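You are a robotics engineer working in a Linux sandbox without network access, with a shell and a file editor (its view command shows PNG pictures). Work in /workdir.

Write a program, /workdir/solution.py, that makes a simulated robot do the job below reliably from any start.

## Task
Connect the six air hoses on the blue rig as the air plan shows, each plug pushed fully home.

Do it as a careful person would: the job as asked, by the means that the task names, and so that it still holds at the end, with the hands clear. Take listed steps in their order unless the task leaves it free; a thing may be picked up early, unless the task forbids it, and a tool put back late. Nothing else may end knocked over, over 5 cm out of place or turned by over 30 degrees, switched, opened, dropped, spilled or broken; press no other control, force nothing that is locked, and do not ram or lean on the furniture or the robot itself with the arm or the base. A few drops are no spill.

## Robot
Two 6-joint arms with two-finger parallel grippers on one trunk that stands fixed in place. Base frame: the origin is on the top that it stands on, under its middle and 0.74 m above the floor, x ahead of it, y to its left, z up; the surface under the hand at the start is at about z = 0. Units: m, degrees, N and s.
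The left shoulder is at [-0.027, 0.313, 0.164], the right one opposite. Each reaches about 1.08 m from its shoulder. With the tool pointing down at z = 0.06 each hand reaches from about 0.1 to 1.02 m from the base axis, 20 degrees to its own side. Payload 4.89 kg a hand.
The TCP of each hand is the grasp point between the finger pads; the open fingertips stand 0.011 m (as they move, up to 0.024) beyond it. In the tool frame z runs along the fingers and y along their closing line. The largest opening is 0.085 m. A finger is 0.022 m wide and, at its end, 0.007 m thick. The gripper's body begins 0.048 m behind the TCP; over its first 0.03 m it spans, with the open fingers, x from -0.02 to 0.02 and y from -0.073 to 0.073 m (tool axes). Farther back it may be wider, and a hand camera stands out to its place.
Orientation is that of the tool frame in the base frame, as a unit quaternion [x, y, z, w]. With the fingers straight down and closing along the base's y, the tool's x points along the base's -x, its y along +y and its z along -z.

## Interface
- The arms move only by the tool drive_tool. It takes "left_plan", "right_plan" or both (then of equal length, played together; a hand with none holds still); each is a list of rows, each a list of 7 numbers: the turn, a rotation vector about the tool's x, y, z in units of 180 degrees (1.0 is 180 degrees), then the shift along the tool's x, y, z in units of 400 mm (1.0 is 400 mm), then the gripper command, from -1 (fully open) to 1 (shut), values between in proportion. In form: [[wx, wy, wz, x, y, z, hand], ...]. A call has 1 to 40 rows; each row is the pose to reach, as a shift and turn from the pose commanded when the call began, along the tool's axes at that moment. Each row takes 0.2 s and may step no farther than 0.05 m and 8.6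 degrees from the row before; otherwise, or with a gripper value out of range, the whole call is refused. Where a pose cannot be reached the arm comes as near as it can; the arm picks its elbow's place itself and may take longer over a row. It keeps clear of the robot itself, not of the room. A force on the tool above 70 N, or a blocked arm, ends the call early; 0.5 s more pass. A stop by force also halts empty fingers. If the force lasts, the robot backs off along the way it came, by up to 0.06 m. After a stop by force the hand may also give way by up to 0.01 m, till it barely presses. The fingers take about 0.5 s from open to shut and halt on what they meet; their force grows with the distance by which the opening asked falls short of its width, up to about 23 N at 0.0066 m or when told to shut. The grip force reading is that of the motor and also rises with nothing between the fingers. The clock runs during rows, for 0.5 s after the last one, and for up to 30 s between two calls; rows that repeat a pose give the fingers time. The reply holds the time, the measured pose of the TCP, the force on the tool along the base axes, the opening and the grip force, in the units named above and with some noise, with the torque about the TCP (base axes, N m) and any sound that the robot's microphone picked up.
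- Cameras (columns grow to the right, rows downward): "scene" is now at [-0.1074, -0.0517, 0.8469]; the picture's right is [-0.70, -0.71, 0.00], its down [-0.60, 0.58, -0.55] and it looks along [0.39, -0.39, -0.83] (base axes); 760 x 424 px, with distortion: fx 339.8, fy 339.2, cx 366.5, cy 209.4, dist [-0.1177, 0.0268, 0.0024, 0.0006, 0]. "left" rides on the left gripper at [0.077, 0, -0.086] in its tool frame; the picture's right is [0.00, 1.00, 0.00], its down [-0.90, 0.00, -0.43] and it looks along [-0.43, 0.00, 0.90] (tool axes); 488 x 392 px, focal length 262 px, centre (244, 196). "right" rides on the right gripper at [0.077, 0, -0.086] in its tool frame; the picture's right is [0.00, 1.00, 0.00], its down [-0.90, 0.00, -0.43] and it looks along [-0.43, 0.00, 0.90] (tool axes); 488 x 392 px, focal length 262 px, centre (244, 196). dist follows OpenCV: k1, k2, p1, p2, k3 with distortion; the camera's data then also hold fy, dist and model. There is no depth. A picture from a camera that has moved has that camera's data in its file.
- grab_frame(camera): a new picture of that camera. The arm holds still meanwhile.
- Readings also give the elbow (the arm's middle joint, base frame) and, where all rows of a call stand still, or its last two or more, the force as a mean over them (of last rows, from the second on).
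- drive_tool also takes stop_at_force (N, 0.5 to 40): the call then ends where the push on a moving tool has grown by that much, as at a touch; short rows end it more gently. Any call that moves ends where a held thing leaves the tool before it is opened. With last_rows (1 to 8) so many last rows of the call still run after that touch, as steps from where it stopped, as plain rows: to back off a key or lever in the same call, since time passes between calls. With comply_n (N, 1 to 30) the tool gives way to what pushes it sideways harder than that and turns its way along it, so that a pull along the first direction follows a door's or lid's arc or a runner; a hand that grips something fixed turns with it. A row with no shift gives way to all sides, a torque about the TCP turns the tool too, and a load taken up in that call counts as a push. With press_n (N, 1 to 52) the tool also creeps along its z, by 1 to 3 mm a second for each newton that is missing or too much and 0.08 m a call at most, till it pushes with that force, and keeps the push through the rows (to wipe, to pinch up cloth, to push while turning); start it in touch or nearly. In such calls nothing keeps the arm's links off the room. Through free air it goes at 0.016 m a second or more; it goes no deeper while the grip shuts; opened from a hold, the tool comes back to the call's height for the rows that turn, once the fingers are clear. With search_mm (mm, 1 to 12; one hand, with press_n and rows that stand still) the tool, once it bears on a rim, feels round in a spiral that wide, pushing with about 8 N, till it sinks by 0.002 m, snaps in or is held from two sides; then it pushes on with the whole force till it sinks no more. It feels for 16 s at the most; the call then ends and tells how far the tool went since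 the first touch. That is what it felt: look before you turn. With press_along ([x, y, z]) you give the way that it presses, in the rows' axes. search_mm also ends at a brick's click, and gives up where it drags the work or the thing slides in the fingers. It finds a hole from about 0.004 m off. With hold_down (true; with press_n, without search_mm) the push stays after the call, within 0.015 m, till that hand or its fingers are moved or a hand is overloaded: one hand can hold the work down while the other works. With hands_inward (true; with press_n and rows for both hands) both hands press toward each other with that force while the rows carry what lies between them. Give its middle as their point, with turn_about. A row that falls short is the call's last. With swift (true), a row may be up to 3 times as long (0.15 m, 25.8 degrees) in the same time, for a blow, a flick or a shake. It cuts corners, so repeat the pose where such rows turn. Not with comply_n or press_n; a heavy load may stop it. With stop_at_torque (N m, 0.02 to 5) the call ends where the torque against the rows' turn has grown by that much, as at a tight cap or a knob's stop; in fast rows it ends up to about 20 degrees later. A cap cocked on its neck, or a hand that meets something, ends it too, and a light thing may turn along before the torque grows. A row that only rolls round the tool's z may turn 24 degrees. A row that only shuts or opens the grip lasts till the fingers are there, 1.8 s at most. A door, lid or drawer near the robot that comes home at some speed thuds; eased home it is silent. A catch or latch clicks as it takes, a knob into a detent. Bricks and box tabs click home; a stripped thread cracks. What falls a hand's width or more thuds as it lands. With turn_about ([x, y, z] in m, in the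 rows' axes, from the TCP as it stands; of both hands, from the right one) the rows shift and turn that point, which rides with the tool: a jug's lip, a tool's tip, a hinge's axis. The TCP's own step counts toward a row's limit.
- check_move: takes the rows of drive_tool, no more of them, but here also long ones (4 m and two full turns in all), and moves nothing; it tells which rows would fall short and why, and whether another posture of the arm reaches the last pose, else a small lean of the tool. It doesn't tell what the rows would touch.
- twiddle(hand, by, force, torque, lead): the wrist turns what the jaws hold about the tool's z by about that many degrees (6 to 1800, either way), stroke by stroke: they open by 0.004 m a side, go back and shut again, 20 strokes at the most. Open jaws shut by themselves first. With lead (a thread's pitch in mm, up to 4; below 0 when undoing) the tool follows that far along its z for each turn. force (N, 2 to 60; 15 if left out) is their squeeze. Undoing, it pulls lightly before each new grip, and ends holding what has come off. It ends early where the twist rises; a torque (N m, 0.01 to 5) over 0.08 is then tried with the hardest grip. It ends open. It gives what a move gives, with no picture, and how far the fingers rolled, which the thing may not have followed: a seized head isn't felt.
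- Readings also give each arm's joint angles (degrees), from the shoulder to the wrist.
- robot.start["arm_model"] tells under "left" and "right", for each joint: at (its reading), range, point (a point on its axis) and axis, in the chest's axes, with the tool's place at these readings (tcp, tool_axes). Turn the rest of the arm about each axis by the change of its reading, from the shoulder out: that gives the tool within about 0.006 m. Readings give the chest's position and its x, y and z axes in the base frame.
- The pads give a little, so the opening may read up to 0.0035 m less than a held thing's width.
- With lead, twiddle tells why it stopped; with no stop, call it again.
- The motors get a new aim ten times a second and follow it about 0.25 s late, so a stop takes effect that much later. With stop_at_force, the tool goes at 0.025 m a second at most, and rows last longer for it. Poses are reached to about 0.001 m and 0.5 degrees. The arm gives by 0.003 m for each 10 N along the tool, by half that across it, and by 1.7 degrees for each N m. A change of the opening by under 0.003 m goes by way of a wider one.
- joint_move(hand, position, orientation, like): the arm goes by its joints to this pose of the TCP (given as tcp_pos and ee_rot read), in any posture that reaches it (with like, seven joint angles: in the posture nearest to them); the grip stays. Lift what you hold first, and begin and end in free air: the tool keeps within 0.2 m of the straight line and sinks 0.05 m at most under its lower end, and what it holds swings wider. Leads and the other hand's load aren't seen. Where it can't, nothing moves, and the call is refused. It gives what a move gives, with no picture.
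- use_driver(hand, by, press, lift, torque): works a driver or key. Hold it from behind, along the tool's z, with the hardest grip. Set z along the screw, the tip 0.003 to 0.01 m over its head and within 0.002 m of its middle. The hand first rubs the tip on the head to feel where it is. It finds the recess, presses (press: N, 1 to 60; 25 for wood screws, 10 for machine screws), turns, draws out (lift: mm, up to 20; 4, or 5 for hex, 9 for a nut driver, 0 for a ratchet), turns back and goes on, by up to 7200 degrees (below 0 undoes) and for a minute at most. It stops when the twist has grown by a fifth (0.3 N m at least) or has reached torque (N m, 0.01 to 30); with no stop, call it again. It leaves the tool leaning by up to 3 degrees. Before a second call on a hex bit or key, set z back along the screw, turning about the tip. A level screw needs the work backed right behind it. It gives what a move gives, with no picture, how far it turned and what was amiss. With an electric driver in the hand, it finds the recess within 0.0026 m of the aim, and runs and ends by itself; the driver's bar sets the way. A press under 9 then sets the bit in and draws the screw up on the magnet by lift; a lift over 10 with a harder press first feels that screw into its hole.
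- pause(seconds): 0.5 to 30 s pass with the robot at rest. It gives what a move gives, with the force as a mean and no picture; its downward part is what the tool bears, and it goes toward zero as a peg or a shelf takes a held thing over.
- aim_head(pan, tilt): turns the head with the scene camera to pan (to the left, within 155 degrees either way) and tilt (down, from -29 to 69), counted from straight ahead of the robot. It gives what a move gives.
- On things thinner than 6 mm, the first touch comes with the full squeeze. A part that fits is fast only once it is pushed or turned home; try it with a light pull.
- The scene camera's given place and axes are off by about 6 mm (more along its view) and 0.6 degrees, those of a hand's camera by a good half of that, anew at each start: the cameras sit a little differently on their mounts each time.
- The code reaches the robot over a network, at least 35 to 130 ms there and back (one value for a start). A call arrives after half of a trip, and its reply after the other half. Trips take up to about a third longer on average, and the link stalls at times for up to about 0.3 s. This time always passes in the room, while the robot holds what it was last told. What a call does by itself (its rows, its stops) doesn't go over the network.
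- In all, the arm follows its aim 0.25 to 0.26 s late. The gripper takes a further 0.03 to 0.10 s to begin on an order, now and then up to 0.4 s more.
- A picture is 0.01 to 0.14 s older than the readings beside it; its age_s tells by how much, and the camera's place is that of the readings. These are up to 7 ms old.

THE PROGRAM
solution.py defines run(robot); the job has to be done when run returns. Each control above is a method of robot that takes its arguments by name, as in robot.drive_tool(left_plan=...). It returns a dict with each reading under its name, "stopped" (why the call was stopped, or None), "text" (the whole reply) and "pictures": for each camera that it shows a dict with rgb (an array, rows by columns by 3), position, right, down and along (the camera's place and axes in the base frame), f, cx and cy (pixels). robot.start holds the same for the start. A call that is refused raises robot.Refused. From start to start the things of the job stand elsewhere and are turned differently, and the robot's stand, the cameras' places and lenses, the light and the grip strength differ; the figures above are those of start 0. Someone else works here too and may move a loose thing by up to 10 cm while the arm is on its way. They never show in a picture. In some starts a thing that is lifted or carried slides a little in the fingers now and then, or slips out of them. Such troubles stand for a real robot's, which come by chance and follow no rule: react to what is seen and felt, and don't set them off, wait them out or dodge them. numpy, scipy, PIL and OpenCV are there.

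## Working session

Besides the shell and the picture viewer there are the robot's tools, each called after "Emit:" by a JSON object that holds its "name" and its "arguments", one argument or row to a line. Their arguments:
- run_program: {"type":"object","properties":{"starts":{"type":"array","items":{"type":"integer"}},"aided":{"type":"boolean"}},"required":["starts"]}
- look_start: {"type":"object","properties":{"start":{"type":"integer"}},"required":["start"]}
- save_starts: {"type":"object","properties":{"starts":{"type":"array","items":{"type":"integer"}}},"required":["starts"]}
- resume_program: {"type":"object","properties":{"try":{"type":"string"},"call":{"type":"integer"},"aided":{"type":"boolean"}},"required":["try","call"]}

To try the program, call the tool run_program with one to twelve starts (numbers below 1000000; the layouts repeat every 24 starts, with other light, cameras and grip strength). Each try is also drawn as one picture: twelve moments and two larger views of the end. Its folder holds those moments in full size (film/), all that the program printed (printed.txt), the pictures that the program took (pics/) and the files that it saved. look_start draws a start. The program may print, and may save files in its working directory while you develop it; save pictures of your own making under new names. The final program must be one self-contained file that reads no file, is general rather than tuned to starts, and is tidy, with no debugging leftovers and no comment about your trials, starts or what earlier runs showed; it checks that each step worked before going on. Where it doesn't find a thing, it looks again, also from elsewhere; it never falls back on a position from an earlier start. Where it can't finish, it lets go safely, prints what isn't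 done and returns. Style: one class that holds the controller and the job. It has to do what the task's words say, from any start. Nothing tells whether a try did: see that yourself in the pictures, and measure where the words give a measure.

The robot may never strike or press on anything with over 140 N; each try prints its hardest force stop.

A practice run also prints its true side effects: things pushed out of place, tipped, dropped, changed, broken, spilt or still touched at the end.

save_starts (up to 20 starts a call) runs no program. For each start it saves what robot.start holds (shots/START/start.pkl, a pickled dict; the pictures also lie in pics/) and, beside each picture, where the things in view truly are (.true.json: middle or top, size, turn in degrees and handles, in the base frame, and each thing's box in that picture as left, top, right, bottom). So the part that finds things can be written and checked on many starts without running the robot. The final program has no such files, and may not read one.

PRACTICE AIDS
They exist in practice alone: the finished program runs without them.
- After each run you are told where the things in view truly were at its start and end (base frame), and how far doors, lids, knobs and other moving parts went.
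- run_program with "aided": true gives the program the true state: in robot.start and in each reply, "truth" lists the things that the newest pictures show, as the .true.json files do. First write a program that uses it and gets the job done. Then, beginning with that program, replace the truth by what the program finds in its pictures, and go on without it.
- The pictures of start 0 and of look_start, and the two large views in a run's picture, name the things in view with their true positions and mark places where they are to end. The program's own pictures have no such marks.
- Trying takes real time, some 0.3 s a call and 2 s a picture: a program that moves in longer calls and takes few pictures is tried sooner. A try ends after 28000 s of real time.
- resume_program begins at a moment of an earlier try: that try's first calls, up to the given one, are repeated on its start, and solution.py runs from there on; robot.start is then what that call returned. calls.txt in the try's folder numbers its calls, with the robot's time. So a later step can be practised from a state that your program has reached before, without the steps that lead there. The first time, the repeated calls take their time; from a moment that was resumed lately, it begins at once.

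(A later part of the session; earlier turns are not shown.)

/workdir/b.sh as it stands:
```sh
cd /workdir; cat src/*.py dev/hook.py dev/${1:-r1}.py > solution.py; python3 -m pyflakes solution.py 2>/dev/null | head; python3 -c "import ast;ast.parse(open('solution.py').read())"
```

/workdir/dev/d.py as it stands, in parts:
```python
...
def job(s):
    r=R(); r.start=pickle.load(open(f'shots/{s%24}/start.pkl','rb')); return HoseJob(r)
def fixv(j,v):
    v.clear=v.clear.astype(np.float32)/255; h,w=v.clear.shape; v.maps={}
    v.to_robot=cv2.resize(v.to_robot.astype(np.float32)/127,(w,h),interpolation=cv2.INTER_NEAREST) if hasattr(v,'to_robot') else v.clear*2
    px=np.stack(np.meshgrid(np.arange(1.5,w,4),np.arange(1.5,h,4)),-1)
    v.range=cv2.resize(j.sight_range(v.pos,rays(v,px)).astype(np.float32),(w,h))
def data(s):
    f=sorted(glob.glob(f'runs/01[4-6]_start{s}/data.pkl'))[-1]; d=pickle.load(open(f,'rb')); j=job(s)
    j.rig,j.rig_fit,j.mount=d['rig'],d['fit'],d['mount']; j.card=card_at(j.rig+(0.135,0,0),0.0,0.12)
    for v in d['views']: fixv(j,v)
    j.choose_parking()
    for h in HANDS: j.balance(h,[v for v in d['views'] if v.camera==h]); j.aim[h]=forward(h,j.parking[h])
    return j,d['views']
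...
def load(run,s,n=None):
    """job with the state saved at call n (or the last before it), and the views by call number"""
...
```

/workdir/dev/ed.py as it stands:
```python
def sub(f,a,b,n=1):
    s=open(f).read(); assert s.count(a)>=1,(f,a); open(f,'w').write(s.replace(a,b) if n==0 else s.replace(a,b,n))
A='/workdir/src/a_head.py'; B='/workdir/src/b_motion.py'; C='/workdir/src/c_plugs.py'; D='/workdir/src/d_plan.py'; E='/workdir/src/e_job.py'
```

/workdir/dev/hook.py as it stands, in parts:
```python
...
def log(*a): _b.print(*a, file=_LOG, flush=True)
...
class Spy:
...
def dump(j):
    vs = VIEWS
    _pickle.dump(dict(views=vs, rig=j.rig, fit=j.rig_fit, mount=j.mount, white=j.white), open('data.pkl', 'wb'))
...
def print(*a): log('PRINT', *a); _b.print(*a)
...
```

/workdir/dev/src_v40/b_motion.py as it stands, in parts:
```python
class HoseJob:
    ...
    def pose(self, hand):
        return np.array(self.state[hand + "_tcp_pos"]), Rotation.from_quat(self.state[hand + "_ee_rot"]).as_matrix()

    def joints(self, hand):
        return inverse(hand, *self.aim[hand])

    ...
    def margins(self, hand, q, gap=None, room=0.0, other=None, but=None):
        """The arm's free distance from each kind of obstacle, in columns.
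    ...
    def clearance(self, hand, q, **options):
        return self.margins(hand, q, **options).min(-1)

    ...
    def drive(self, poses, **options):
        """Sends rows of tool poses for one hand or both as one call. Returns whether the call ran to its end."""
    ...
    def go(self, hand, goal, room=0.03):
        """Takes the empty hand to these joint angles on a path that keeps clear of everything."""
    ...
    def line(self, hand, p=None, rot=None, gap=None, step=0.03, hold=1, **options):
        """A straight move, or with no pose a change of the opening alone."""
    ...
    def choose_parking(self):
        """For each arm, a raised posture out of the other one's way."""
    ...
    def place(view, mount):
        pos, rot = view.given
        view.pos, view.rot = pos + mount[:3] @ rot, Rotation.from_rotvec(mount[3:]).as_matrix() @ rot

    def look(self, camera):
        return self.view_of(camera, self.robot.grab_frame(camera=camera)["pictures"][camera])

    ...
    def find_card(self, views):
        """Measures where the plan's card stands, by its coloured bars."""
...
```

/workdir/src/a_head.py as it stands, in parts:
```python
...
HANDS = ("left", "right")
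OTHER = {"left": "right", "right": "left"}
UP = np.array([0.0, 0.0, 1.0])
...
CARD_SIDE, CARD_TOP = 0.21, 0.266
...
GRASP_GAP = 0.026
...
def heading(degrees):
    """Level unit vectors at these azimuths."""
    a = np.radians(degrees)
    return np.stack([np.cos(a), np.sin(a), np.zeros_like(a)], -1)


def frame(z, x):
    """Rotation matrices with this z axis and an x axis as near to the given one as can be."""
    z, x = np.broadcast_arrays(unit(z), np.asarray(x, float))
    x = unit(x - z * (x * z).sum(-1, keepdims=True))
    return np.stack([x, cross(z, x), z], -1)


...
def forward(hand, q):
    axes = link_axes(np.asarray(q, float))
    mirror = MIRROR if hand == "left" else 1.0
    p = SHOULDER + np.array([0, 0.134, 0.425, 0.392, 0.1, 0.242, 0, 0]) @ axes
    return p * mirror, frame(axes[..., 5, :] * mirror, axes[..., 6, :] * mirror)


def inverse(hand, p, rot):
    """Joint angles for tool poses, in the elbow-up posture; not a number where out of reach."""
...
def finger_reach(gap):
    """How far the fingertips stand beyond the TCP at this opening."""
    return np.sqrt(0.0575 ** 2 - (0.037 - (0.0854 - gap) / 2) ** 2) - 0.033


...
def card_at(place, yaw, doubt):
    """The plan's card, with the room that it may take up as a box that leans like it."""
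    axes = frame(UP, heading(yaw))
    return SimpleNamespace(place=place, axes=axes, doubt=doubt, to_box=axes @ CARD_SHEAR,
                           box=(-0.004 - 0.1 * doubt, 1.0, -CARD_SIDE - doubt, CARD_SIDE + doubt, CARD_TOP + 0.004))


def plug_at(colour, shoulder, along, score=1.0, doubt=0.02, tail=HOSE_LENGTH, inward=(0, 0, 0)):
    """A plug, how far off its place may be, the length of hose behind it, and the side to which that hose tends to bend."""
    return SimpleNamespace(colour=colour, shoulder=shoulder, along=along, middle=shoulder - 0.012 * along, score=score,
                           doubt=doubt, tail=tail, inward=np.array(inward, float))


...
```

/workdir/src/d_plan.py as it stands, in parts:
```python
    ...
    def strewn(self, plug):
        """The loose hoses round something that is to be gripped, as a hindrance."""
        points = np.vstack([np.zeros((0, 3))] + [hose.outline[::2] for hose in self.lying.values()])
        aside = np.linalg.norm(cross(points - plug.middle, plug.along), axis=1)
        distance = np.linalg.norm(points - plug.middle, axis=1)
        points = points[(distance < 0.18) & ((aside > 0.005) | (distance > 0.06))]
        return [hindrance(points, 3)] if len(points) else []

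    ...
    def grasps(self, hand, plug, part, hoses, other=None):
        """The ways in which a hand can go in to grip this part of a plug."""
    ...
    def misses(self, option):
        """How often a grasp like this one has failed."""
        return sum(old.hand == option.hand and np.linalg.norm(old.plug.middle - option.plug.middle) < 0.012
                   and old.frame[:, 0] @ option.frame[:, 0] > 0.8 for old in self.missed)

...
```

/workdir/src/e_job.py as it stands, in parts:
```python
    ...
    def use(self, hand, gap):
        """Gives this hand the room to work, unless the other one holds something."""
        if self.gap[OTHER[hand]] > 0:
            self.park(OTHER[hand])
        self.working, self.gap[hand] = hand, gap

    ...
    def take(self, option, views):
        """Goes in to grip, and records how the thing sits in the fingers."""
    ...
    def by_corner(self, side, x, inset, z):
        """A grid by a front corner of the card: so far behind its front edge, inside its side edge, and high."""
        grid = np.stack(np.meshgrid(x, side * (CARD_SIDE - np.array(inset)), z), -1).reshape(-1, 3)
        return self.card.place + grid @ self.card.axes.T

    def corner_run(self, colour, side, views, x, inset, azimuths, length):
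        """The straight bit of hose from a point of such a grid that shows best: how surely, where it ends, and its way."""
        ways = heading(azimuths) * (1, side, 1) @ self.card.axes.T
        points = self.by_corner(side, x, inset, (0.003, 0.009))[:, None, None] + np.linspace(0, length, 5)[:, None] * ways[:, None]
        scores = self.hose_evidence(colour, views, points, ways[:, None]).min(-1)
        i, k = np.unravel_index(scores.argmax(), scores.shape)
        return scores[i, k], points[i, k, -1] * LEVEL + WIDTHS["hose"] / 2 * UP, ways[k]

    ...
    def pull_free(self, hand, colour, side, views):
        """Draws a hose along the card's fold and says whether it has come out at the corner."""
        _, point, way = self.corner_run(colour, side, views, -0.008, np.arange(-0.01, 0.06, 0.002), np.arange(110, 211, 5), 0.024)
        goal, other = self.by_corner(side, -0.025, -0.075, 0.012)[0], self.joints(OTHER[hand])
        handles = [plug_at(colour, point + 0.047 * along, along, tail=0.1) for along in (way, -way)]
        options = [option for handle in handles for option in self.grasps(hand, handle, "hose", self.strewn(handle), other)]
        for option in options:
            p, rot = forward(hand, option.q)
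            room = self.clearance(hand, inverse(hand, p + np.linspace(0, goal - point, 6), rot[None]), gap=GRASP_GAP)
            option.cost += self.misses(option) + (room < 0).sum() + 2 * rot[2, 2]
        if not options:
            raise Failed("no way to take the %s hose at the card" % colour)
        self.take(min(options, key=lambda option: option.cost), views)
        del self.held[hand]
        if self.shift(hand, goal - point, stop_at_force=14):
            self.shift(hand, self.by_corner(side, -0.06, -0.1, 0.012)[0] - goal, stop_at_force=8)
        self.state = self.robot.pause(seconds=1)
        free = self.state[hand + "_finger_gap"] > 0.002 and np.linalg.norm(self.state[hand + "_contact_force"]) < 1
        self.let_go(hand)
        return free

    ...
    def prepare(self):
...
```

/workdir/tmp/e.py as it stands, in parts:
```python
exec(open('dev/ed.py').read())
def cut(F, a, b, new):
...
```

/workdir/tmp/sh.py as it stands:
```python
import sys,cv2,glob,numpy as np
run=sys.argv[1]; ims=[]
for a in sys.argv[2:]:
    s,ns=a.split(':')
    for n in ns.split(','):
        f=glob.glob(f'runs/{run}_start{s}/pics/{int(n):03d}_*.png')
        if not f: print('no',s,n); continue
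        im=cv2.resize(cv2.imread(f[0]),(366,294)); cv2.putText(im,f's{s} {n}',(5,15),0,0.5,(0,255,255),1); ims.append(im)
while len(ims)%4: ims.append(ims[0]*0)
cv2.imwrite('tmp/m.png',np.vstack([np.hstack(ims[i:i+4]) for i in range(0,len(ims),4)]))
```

View /workdir/tmp/m.png

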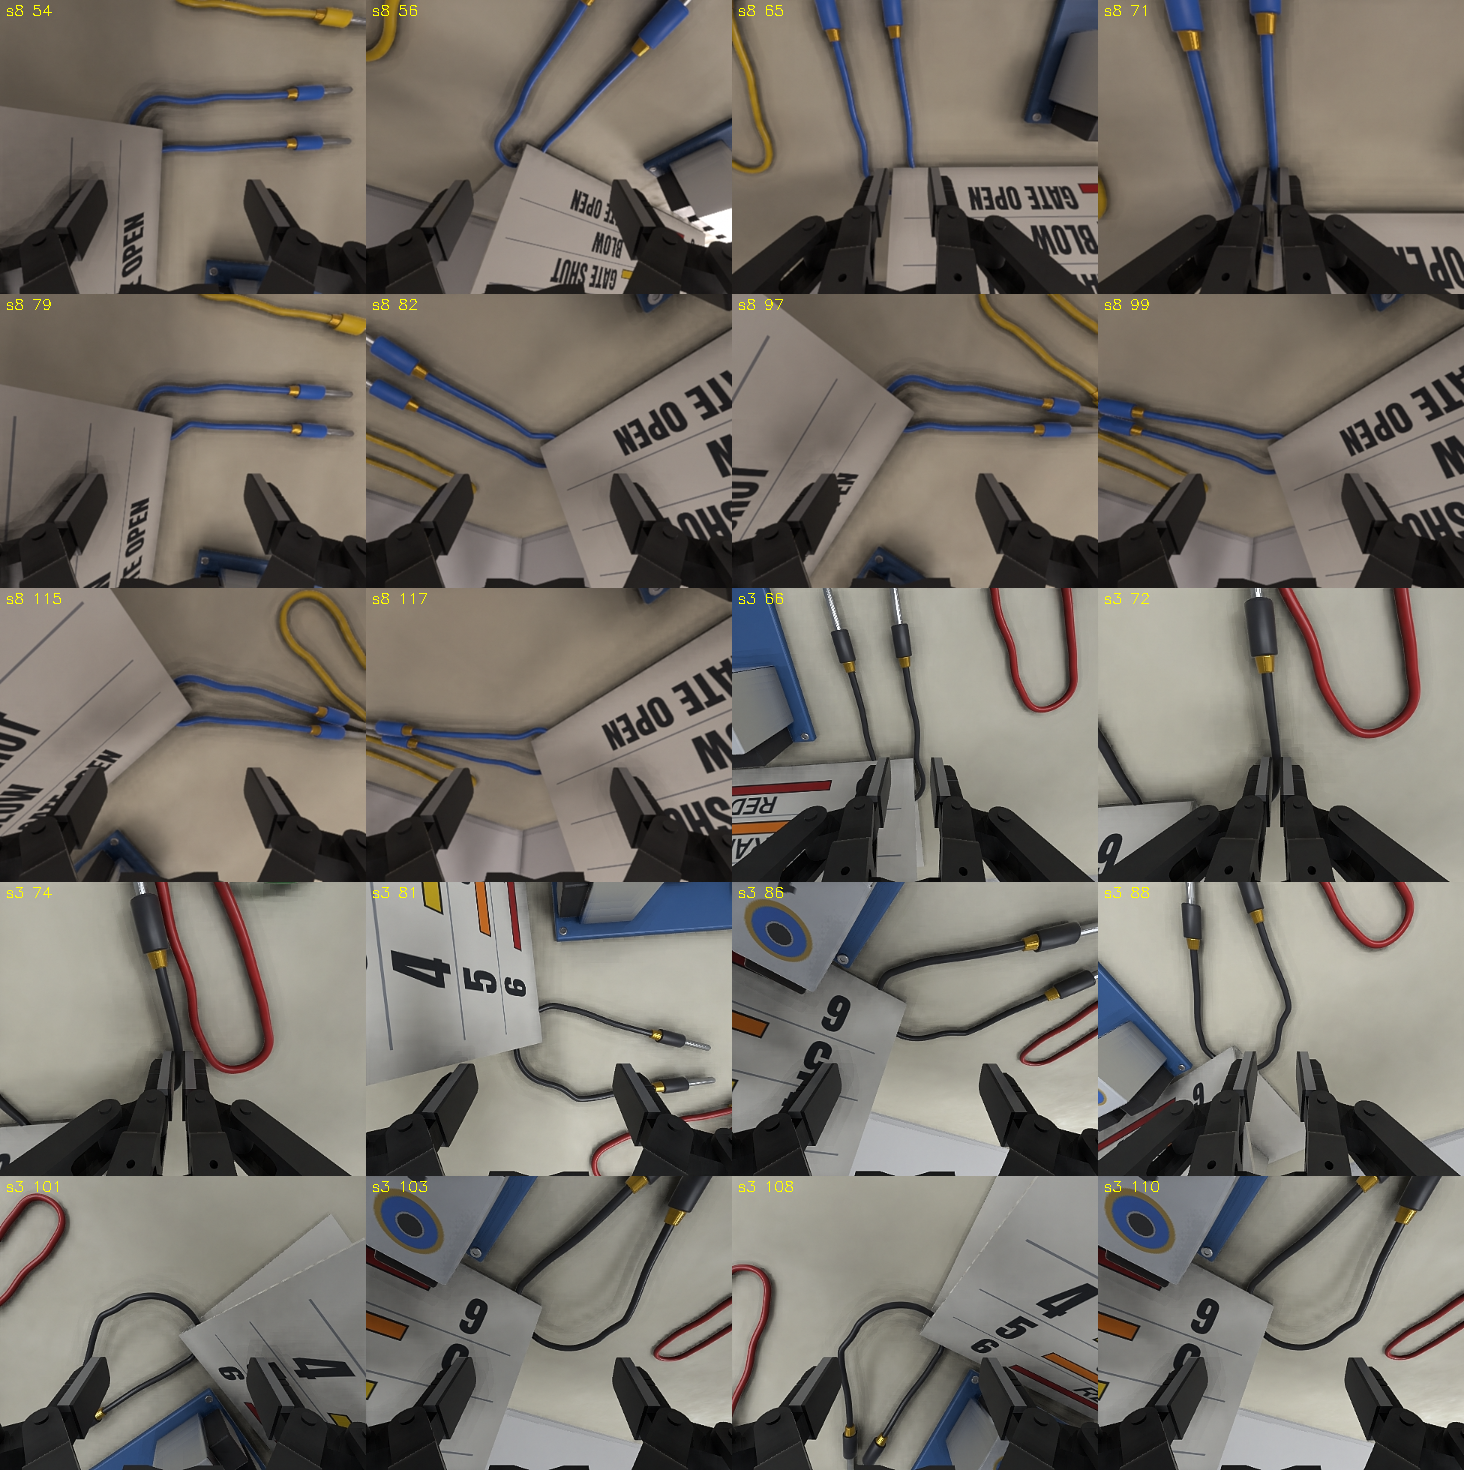

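```bash
cd /workdir && ls runs/040_start8/pics | grep png | awk -F_ '$1>86 {printf "%d%s ", $1, substr($2,1,1)}'; python3 tmp/sh.py 040 8:65,86,90,94,96,98,100,102,104,106,108,113 && cp tmp/m.png tmp/m1.png && python3 tmp/sh.py 041 12:58,61,76,83,85,101,103,111,118,120,122,129 && python3 -c "
import cv2,numpy as np
cv2.imwrite('tmp/m.png',np.vstack([cv2.imread('tmp/m1.png'),cv2.imread('tmp/m.png')]))"
```

```text
88r 90r 92r 94r 96r 99r 101r 103r 105r 107r 109r 111r 114r 118r no 8 98
no 8 100
no 8 102
no 8 104
no 8 106
no 8 108
no 8 113
no 12 120
no 12 122
no 12 129
```

View /workdir/tmp/m.png

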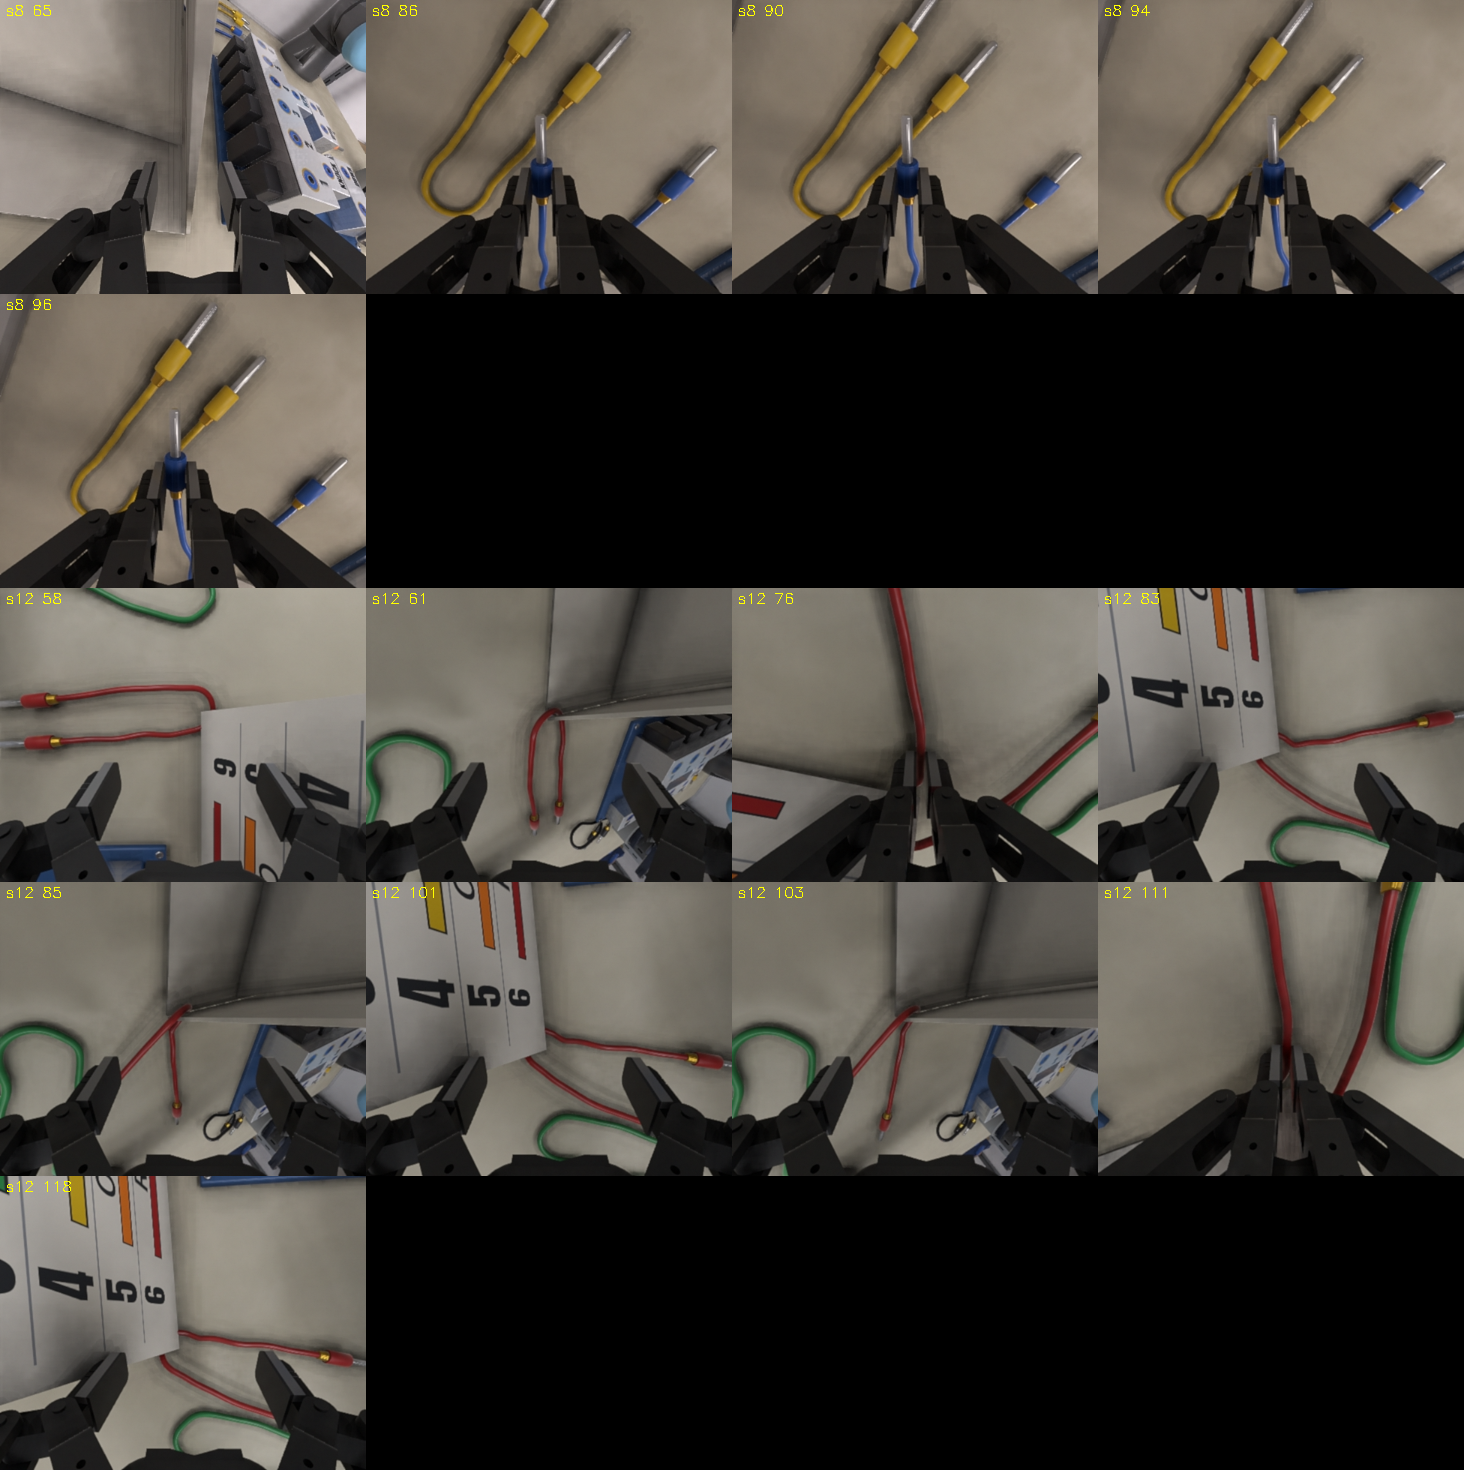

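```bash
cd /workdir && cat > tmp/e1.py <<'E'
exec(open('dev/ed.py').read())
sub(E,'np.arange(-0.01, 0.06, 0.002), np.arange(110, 211, 5)','np.arange(0.004, 0.06, 0.002), np.arange(110, 211, 5)')
E
python3 tmp/e1.py; cat > dev/press_card.py <<'E'
def foot_grips(s, side):
    hand = HANDS[side < 0]; card = s.card
    back, azimuth, lean, roll = np.reshape(np.meshgrid((0.04, 0.06, 0.08, 0.1), (60, 90, 120, 135), np.radians((15, 30, 45, 60)), np.arange(0, 360, 45)), (4, -1))
    out = heading(azimuth) * (1, side, 1) @ card.axes.T
    rots = frame(-out * np.sin(lean)[:, None] - UP * np.cos(lean)[:, None], out) @ frame(UP, heading(roll))
    tips = card.place + np.column_stack([back, side * (CARD_SIDE - 0.014) + 0 * back, 0.003 + 0.011 * np.abs(rots[:, 2, 0]) + 0.007 * np.abs(rots[:, 2, 1])]) @ card.axes.T
    points = tips - finger_reach(0) * rots[..., 2]
    way = np.array([0 * UP, 0.01 * UP, 0.01 * UP + side * 0.05 * card.axes[:, 1]])
    q = inverse(hand, points[:, None] + way, rots[:, None])
    box = card.box; card.box = (box[0], 0.012, *box[2:])
    m = s.margins(hand, q, 0.001, other=s.parking[OTHER[hand]]); card.box = box
    m[:, :, 0] += 0.004; m[:, :, 11] = 1
    room = m.min((1, 2)); order = np.argsort(-(np.minimum(room, 0.008) - 0.01 * lean - 0.03 * back))
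    return hand, [(room[k].round(3), back[k], azimuth[k], np.degrees(lean[k]).round(), roll[k], m[k].min(0).argmin()) for k in order[:5]], points[order[0]] + way, rots[order[0]], q[order[0]]
E
cat > tmp/h4.py <<'E'
exec(open('dev/d.py').read()); exec(open('dev/press_card.py').read())
for s,side in ((0,1),(3,-1),(8,1),(12,-1)):
    d=pickle.load(open(f'runs/041_start{s}/data.pkl','rb')); j=job(s)
    j.rig,j.rig_fit,j.mount,j.white=d['rig'],d['fit'],d['mount'],d['white']; j.card=card_at(j.rig+(0.135,0,0),0.0,0.12)
    vs=[v for v in d['views'] if v.camera!='scene'][:18]
    for v in vs: j.place(v,j.mount[v.camera]); fixv(j,v)
    j.find_card(vs); j.choose_parking()
    print(s,[tuple(map(float,x)) for x in foot_grips(j,side)[1]])
E
python3 tmp/h4.py; python3 tmp/sh.py 041 12:61,70 3:63 0:71 >/dev/null; python3 -c "
import cv2,glob,numpy as np
fs=['runs/041_start12/pics/061_left.png','runs/041_start12/pics/067_right.png','runs/041_start3/pics/063_right.png','runs/041_start0/pics/071_left.png']
ims=[cv2.resize(cv2.imread(f),None,fx=1.4,fy=1.4) for f in fs]
cv2.imwrite('tmp/m.png',np.vstack([np.hstack(ims[:2]),np.hstack(ims[2:])]))"
```

```text
0 [(0.009, 0.08, 90.0, 45.0, 225.0, 0.0), (0.009, 0.08, 90.0, 45.0, 45.0, 0.0), (0.008, 0.1, 120.0, 45.0, 225.0, 6.0), (0.008, 0.1, 120.0, 45.0, 45.0, 6.0), (0.006, 0.08, 90.0, 45.0, 0.0, 6.0)]
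3 [(0.008, 0.06, 60.0, 45.0, 0.0, 6.0), (0.009, 0.06, 60.0, 45.0, 135.0, 0.0), (0.009, 0.06, 60.0, 45.0, 315.0, 0.0), (0.009, 0.08, 90.0, 45.0, 135.0, 0.0), (0.008, 0.1, 120.0, 45.0, 135.0, 6.0)]
8 [(0.009, 0.06, 60.0, 45.0, 225.0, 0.0), (0.008, 0.06, 60.0, 45.0, 0.0, 6.0), (0.009, 0.08, 90.0, 45.0, 45.0, 0.0), (0.009, 0.08, 90.0, 45.0, 225.0, 0.0), (0.009, 0.1, 90.0, 45.0, 225.0, 0.0)]
12 [(0.008, 0.1, 120.0, 45.0, 135.0, 6.0), (0.008, 0.1, 120.0, 45.0, 315.0, 6.0), (0.002, 0.1, 60.0, 30.0, 0.0, 6.0), (0.002, 0.1, 60.0, 30.0, 135.0, 6.0), (0.001, 0.1, 90.0, 30.0, 0.0, 6.0)]
```

View /workdir/tmp/m.png

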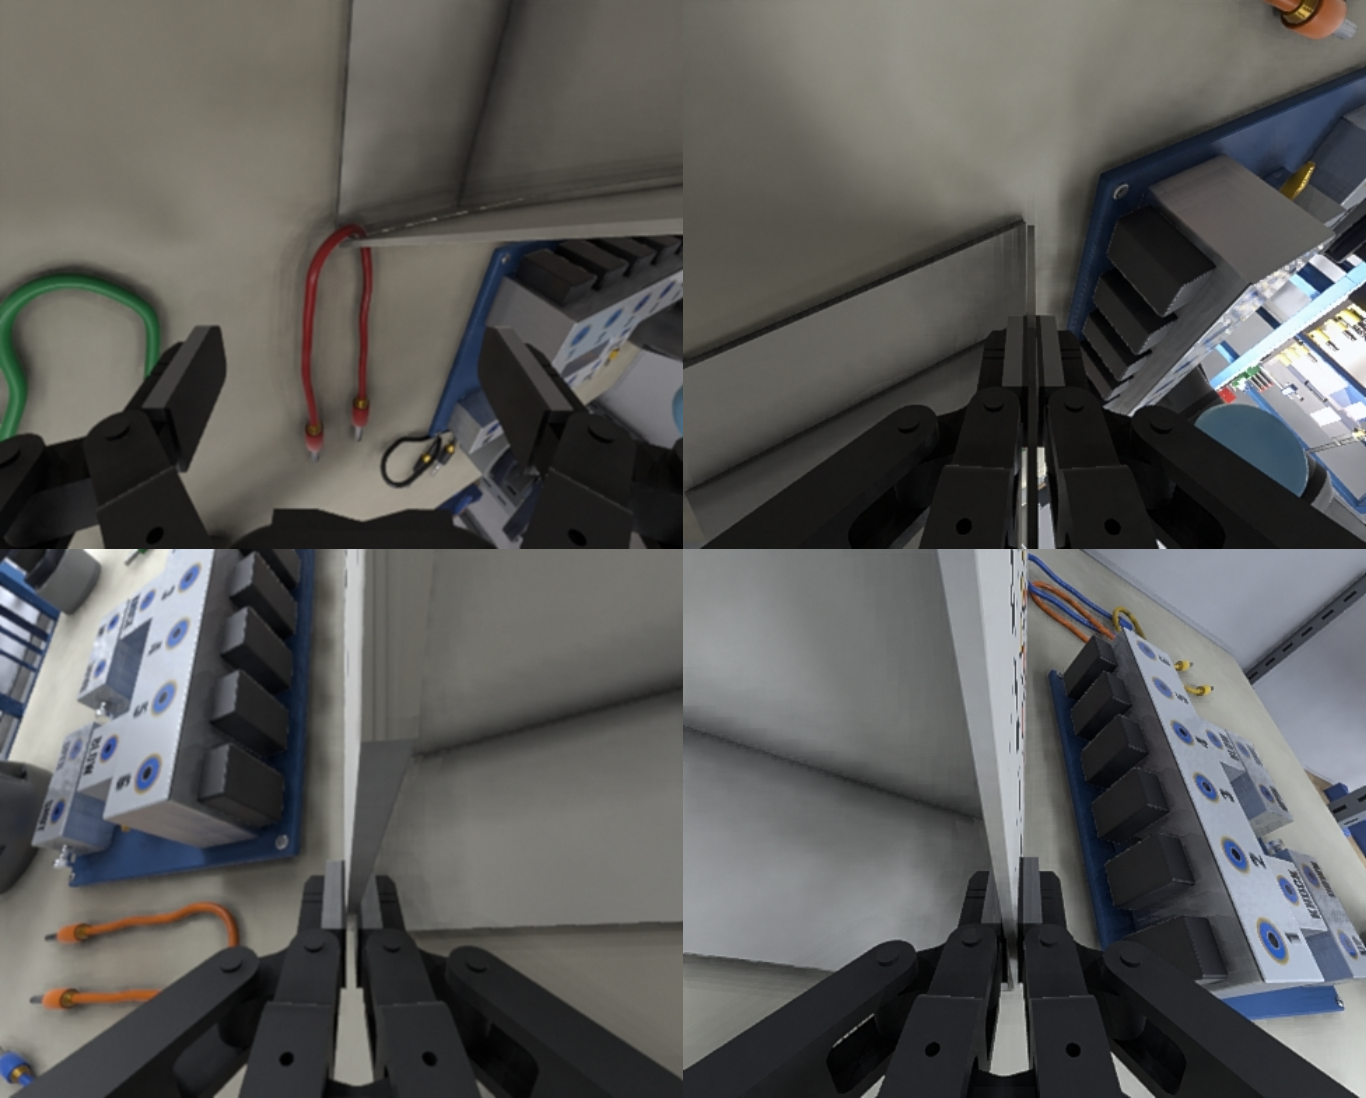

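```bash
cd /workdir && cat dev/press_card.py > dev/x6.py && cat >> dev/x6.py <<'E'
class Done(BaseException): pass
def hold_card(s, side):
    hand, info, points, rot, q = foot_grips(s, side); log(info[0])
    s.use(hand, 0.0); s.go(hand, q[2], 0.02)
    log('in', s.line(hand, points[1], rot, step=0.01, stop_at_force=4), s.line(hand, points[0] - 0.006 * UP, step=0.002, stop_at_force=5), s.aim[hand][0] - points[0])
    p, r = s.aim[hand]
    s.drive({hand: (np.tile(p, (8, 1)), np.tile(r, (8, 1, 1)))}, press_n=40, press_along=(-r[2]).tolist(), hold_down=True)
    log('pressed', s.state['text'][:900], s.aim[hand][0] - points[0], s.look(hand).n)
    return hand
HoseJob.hold_card = hold_card
def pull_free(s, hand, colour, side, views):
    _, point, way = s.corner_run(colour, side, views, -0.008, np.arange(0.004, 0.06, 0.002), np.arange(110, 211, 5), 0.02)
    goal, other = s.by_corner(side, -0.02, -0.075, 0.006)[0], s.joints(OTHER[hand])
    handles = [plug_at(colour, point + 0.047 * along, along, tail=0.1) for along in (way, -way)]
    options = [option for handle in handles for option in s.grasps(hand, handle, "hose", s.strewn(handle), other)]
    for option in options:
        p, rot = forward(hand, option.q)
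        room = s.clearance(hand, inverse(hand, p + np.linspace(0, goal - point, 6), rot[None]), gap=GRASP_GAP)
        option.cost += s.misses(option) + (room < 0).sum() + 6 * rot[2, 2]
    s.take(min(options, key=lambda option: option.cost), views); del s.held[hand]
    p0 = s.aim[hand][0]; o = OTHER[hand]; po = s.pose(o)[0]; d = goal - point; n = int(np.linalg.norm(d) / 0.003); rot = s.aim[hand][1]
    log('inset', CARD_SIDE - side * (point - s.card.place) @ s.card.axes[:, 1])
    for k in range(1, n + 1):
        s.line(hand, p0 + d * k / n, rot, hold=2); st = s.state; F = np.array(st.get(hand + '_mean force', st[hand + '_contact_force']))
        v = s.look(hand) if k % 4 == 0 else None
        log('X', k, 'went %.1f' % (1000 * np.linalg.norm(s.aim[hand][0] - p0)), 'F', F, 'Fo', st[o + '_contact_force'], 'do', ((s.pose(o)[0] - po) * 1000).round(1), st[hand + '_finger_gap'], bool(st['stopped']), v and v.n)
        s.aim[hand] = (p0 + d * k / n, rot) if not st['stopped'] else s.aim[hand]
        if np.linalg.norm(F) > 48 or st[hand + '_finger_gap'] < 0.002: break
    s.line(hand, gap=0.024); s.aim[hand] = s.pose(hand); s.line(hand, s.aim[hand][0] + (-0.03, 0, 0.09), stop_at_force=5); log('end', s.look(hand).n, s.look(o).n)
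    raise Done
HoseJob.pull_free = pull_free
def run(robot):
    import traceback
    robot = Spy(robot); j = HoseJob(robot)
    try: j.prepare()
    except BaseException: log(traceback.format_exc()[-300:])
    finally: dump(j)
    log('done %.0f s' % (_time.time() - robot.t0), j.seated)
E
sh b.sh x6
```

```text
(no output)
```

Emit:
{"name": "run_program", "arguments": {
  "starts": [0,3,8,12],
  "aided": true
}}

```text
start 0: the program ran to its end; ended at 136 s after 46 calls; force stops 0; side effects: none; picture: runs/042_start0/film.png
truly, at the start (base frame, m): blue air hose middle [0.415, -0.853, 0.008]; blue hose plug middle [0.305, -0.837, 0.008], turned -88.0 degrees; blue hose plug middle [0.31, -0.879, 0.007], turned -88.0 degrees; black air hose middle [0.412, -0.353, 0.004]; black hose plug middle [0.306, -0.326, 0.007], turned -92.0 degrees; black hose plug middle [0.304, -0.372, 0.007], turned -92.0 degrees; green air hose middle [0.285, -0.188, 0.004]; green hose plug middle [0.178, -0.167, 0.007], turned -89.0 degrees; green hose plug middle [0.179, -0.213, 0.007], turned -89.0 degrees; yellow air hose middle [0.278, -0.849, 0.007]; yellow hose plug middle [0.172, -0.833, 0.007], turned -56.0 degrees; yellow hose plug middle [0.199, -0.872, 0.007], turned -54.0 degrees; orange air hose middle [0.4, -0.817, 0.006]; orange hose plug middle [0.309, -0.76, 0.007], turned -110.0 degrees; orange hose plug middle [0.296, -0.788, 0.007], turned -117.0 degrees; red air hose middle [0.29, -0.277, 0.004]
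truly, at the end (base frame, m): blue air hose middle [0.415, -0.853, 0.008]; blue hose plug middle [0.305, -0.837, 0.008], turned -88.0 degrees; blue hose plug middle [0.31, -0.879, 0.007], turned -88.0 degrees; black air hose middle [0.412, -0.353, 0.004]; black hose plug middle [0.306, -0.326, 0.007], turned -92.0 degrees; black hose plug middle [0.304, -0.372, 0.007], turned -92.0 degrees; green air hose middle [0.285, -0.188, 0.004]; green hose plug middle [0.178, -0.167, 0.007], turned -89.0 degrees; green hose plug middle [0.179, -0.213, 0.007], turned -89.0 degrees; yellow air hose middle [0.278, -0.849, 0.007]; yellow hose plug middle [0.172, -0.833, 0.007], turned -56.0 degrees; yellow hose plug middle [0.199, -0.872, 0.007], turned -54.0 degrees; orange air hose middle [0.4, -0.817, 0.006]; orange hose plug middle [0.309, -0.76, 0.007], turned -110.0 degrees; orange hose plug middle [0.296, -0.788, 0.007], turned -117.0 degrees; red air hose middle [0.29, -0.277, 0.004]

start 3: the program ran to its end; ended at 200 s after 109 calls; force stops 0; side effects: ar chart is still touched; picture: runs/042_start3/film.png
truly, at the start (base frame, m): blue air hose middle [0.305, -0.674, 0.004]; blue hose plug middle [0.204, -0.631, 0.007], turned -101.0 degrees; blue hose plug middle [0.195, -0.676, 0.007], turned -101.0 degrees; black air hose middle [0.48, -0.146, 0.007]; black hose plug middle [0.373, -0.123, 0.007], turned -90.0 degrees; black hose plug middle [0.374, -0.169, 0.007], turned -90.0 degrees; green air hose middle [0.272, 0.008, 0.008]; green hose plug middle [0.165, -0.003, 0.007], turned -73.0 degrees; green hose plug middle [0.178, -0.047, 0.007], turned -73.0 degrees; yellow air hose middle [0.389, -0.737, 0.004]; yellow hose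 plug middle [0.279, -0.735, 0.007], turned -79.0 degrees; yellow hose plug middle [0.288, -0.78, 0.007], turned -79.0 degrees; orange air hose middle [0.353, -0.553, 0.004]; orange hose plug middle [0.245, -0.539, 0.007], turned -85.0 degrees; orange hose plug middle [0.248, -0.585, 0.007], turned -85.0 degrees; red air hose middle [0.378, -0.011, 0.004]
truly, at the end (base frame, m): blue air hose middle [0.305, -0.674, 0.004]; blue hose plug middle [0.204, -0.631, 0.007], turned -101.0 degrees; blue hose plug middle [0.195, -0.676, 0.007], turned -101.0 degrees; black air hose middle [0.488, -0.049, 0.006]; black hose plug middle [0.382, -0.049, 0.007], turned -81.0 degrees; black hose plug middle [0.382, -0.063, 0.007], turned -87.0 degrees; green air hose middle [0.272, 0.008, 0.008]; green hose plug middle [0.165, -0.003, 0.007], turned -73.0 degrees; green hose plug middle [0.178, -0.047, 0.007], turned -73.0 degrees; yellow air hose middle [0.389, -0.737, 0.004]; yellow hose plug middle [0.279, -0.735, 0.007], turned -79.0 degrees; yellow hose plug middle [0.288, -0.78, 0.007], turned -79.0 degrees; orange air hose middle [0.353, -0.553, 0.004]; orange hose plug middle [0.245, -0.539, 0.007], turned -85.0 degrees; orange hose plug middle [0.248, -0.585, 0.007], turned -85.0 degrees; red air hose middle [0.378, -0.011, 0.004]

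start 8: the program ran to its end; ended at 175 s after 95 calls; force stops 0; side effects: ar chart is still touched; picture: runs/042_start8/film.png
truly, at the start (base frame, m): blue air hose middle [0.427, -0.286, 0.007]; blue hose plug middle [0.319, -0.276, 0.007], turned -83.0 degrees; blue hose plug middle [0.322, -0.324, 0.007], turned -81.0 degrees; black air hose middle [0.194, 0.086, 0.043]; black hose plug middle [0.11, 0.127, 0.007], turned -104.0 degrees; black hose plug middle [0.099, 0.083, 0.007], turned -105.0 degrees; green air hose middle [0.219, 0.313, 0.004]; yellow air hose middle [0.408, -0.425, 0.004]; yellow hose plug middle [0.303, -0.395, 0.007], turned -94.0 degrees; yellow hose plug middle [0.3, -0.441, 0.007], turned -94.0 degrees; orange air hose middle [0.184, -0.139, 0.007]; orange hose plug middle [0.086, -0.084, 0.007], turned -89.0 degrees; orange hose plug middle [0.087, -0.13, 0.007], turned -89.0 degrees; red air hose middle [0.379, 0.275, 0.004]; red hose plug middle [0.27, 0.29, 0.007], turned -86.0 degrees; red hose plug middle [0.274, 0.244, 0.007], turned -86.0 degrees
truly, at the end (base frame, m): blue air hose middle [0.435, -0.367, 0.005]; blue hose plug middle [0.33, -0.363, 0.007], turned -84.0 degrees; blue hose plug middle [0.328, -0.377, 0.007], turned -94.0 degrees; black air hose middle [0.194, 0.086, 0.043]; black hose plug middle [0.11, 0.127, 0.007], turned -104.0 degrees; black hose plug middle [0.099, 0.083, 0.007], turned -105.0 degrees; green air hose middle [0.219, 0.313, 0.004]; yellow air hose middle [0.408, -0.425, 0.004]; yellow hose plug middle [0.303, -0.395, 0.007], turned -94.0 degrees; yellow hose plug middle [0.3, -0.441, 0.007], turned -94.0 degrees; orange air hose middle [0.184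, -0.139, 0.007]; orange hose plug middle [0.086, -0.084, 0.007], turned -89.0 degrees; orange hose plug middle [0.087, -0.13, 0.007], turned -89.0 degrees; red air hose middle [0.379, 0.275, 0.004]; red hose plug middle [0.27, 0.29, 0.007], turned -86.0 degrees; red hose plug middle [0.274, 0.244, 0.007], turned -86.0 degrees

start 12: the program ran to its end; ended at 190 s after 103 calls; force stops 0; side effects: ar chart is still touched; picture: runs/042_start12/film.png
truly, at the start (base frame, m): blue air hose middle [0.199, -0.281, 0.005]; blue hose plug middle [0.09, -0.259, 0.007], turned -88.0 degrees; blue hose plug middle [0.095, -0.318, 0.007], turned -83.0 degrees; black air hose middle [0.072, 0.14, 0.013]; black hose plug middle [0.006, 0.132, 0.007], turned -109.0 degrees; black hose plug middle [-0.008, 0.088, 0.007], turned -108.0 degrees; green air hose middle [0.29, 0.396, 0.004]; yellow air hose middle [0.088, -0.261, 0.004]; yellow hose plug middle [-0.021, -0.272, 0.007], turned -72.0 degrees; orange air hose middle [0.313, -0.253, 0.005]; orange hose plug middle [0.218, -0.192, 0.007], turned -110.0 degrees; orange hose plug middle [0.2, -0.261, 0.013], turned -98.0 degrees; red air hose middle [0.288, 0.265, 0.009]; red hose plug middle [0.18, 0.276, 0.007], turned -83.0 degrees; red hose plug middle [0.182, 0.236, 0.007], turned -86.0 degrees; air plan middle [0.448, 0.059, 0.133], turned -89.0 degrees
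truly, at the end (base frame, m): blue air hose middle [0.199, -0.281, 0.005]; blue hose plug middle [0.09, -0.259, 0.007], turned -88.0 degrees; black air hose middle [0.072, 0.14, 0.013]; black hose plug middle [0.006, 0.132, 0.007], turned -109.0 degrees; black hose plug middle [-0.008, 0.088, 0.007], turned -108.0 degrees; green air hose middle [0.286, 0.404, 0.004]; green hose plug middle [0.191, 0.455, 0.007], turned -106.0 degrees; green hose plug middle [0.178, 0.422, 0.007], turned -111.0 degrees; yellow air hose middle [0.088, -0.261, 0.004]; yellow hose plug middle [-0.021, -0.272, 0.007], turned -72.0 degrees; yellow hose plug middle [-0.007, -0.315, 0.007], turned -73.0 degrees; orange air hose middle [0.313, -0.253, 0.005]; orange hose plug middle [0.218, -0.192, 0.007], turned -110.0 degrees; orange hose plug middle [0.2, -0.261, 0.013], turned -98.0 degrees; red air hose middle [0.302, 0.359, 0.011]; red hose plug middle [0.198, 0.397, 0.007], turned -91.0 degrees
```

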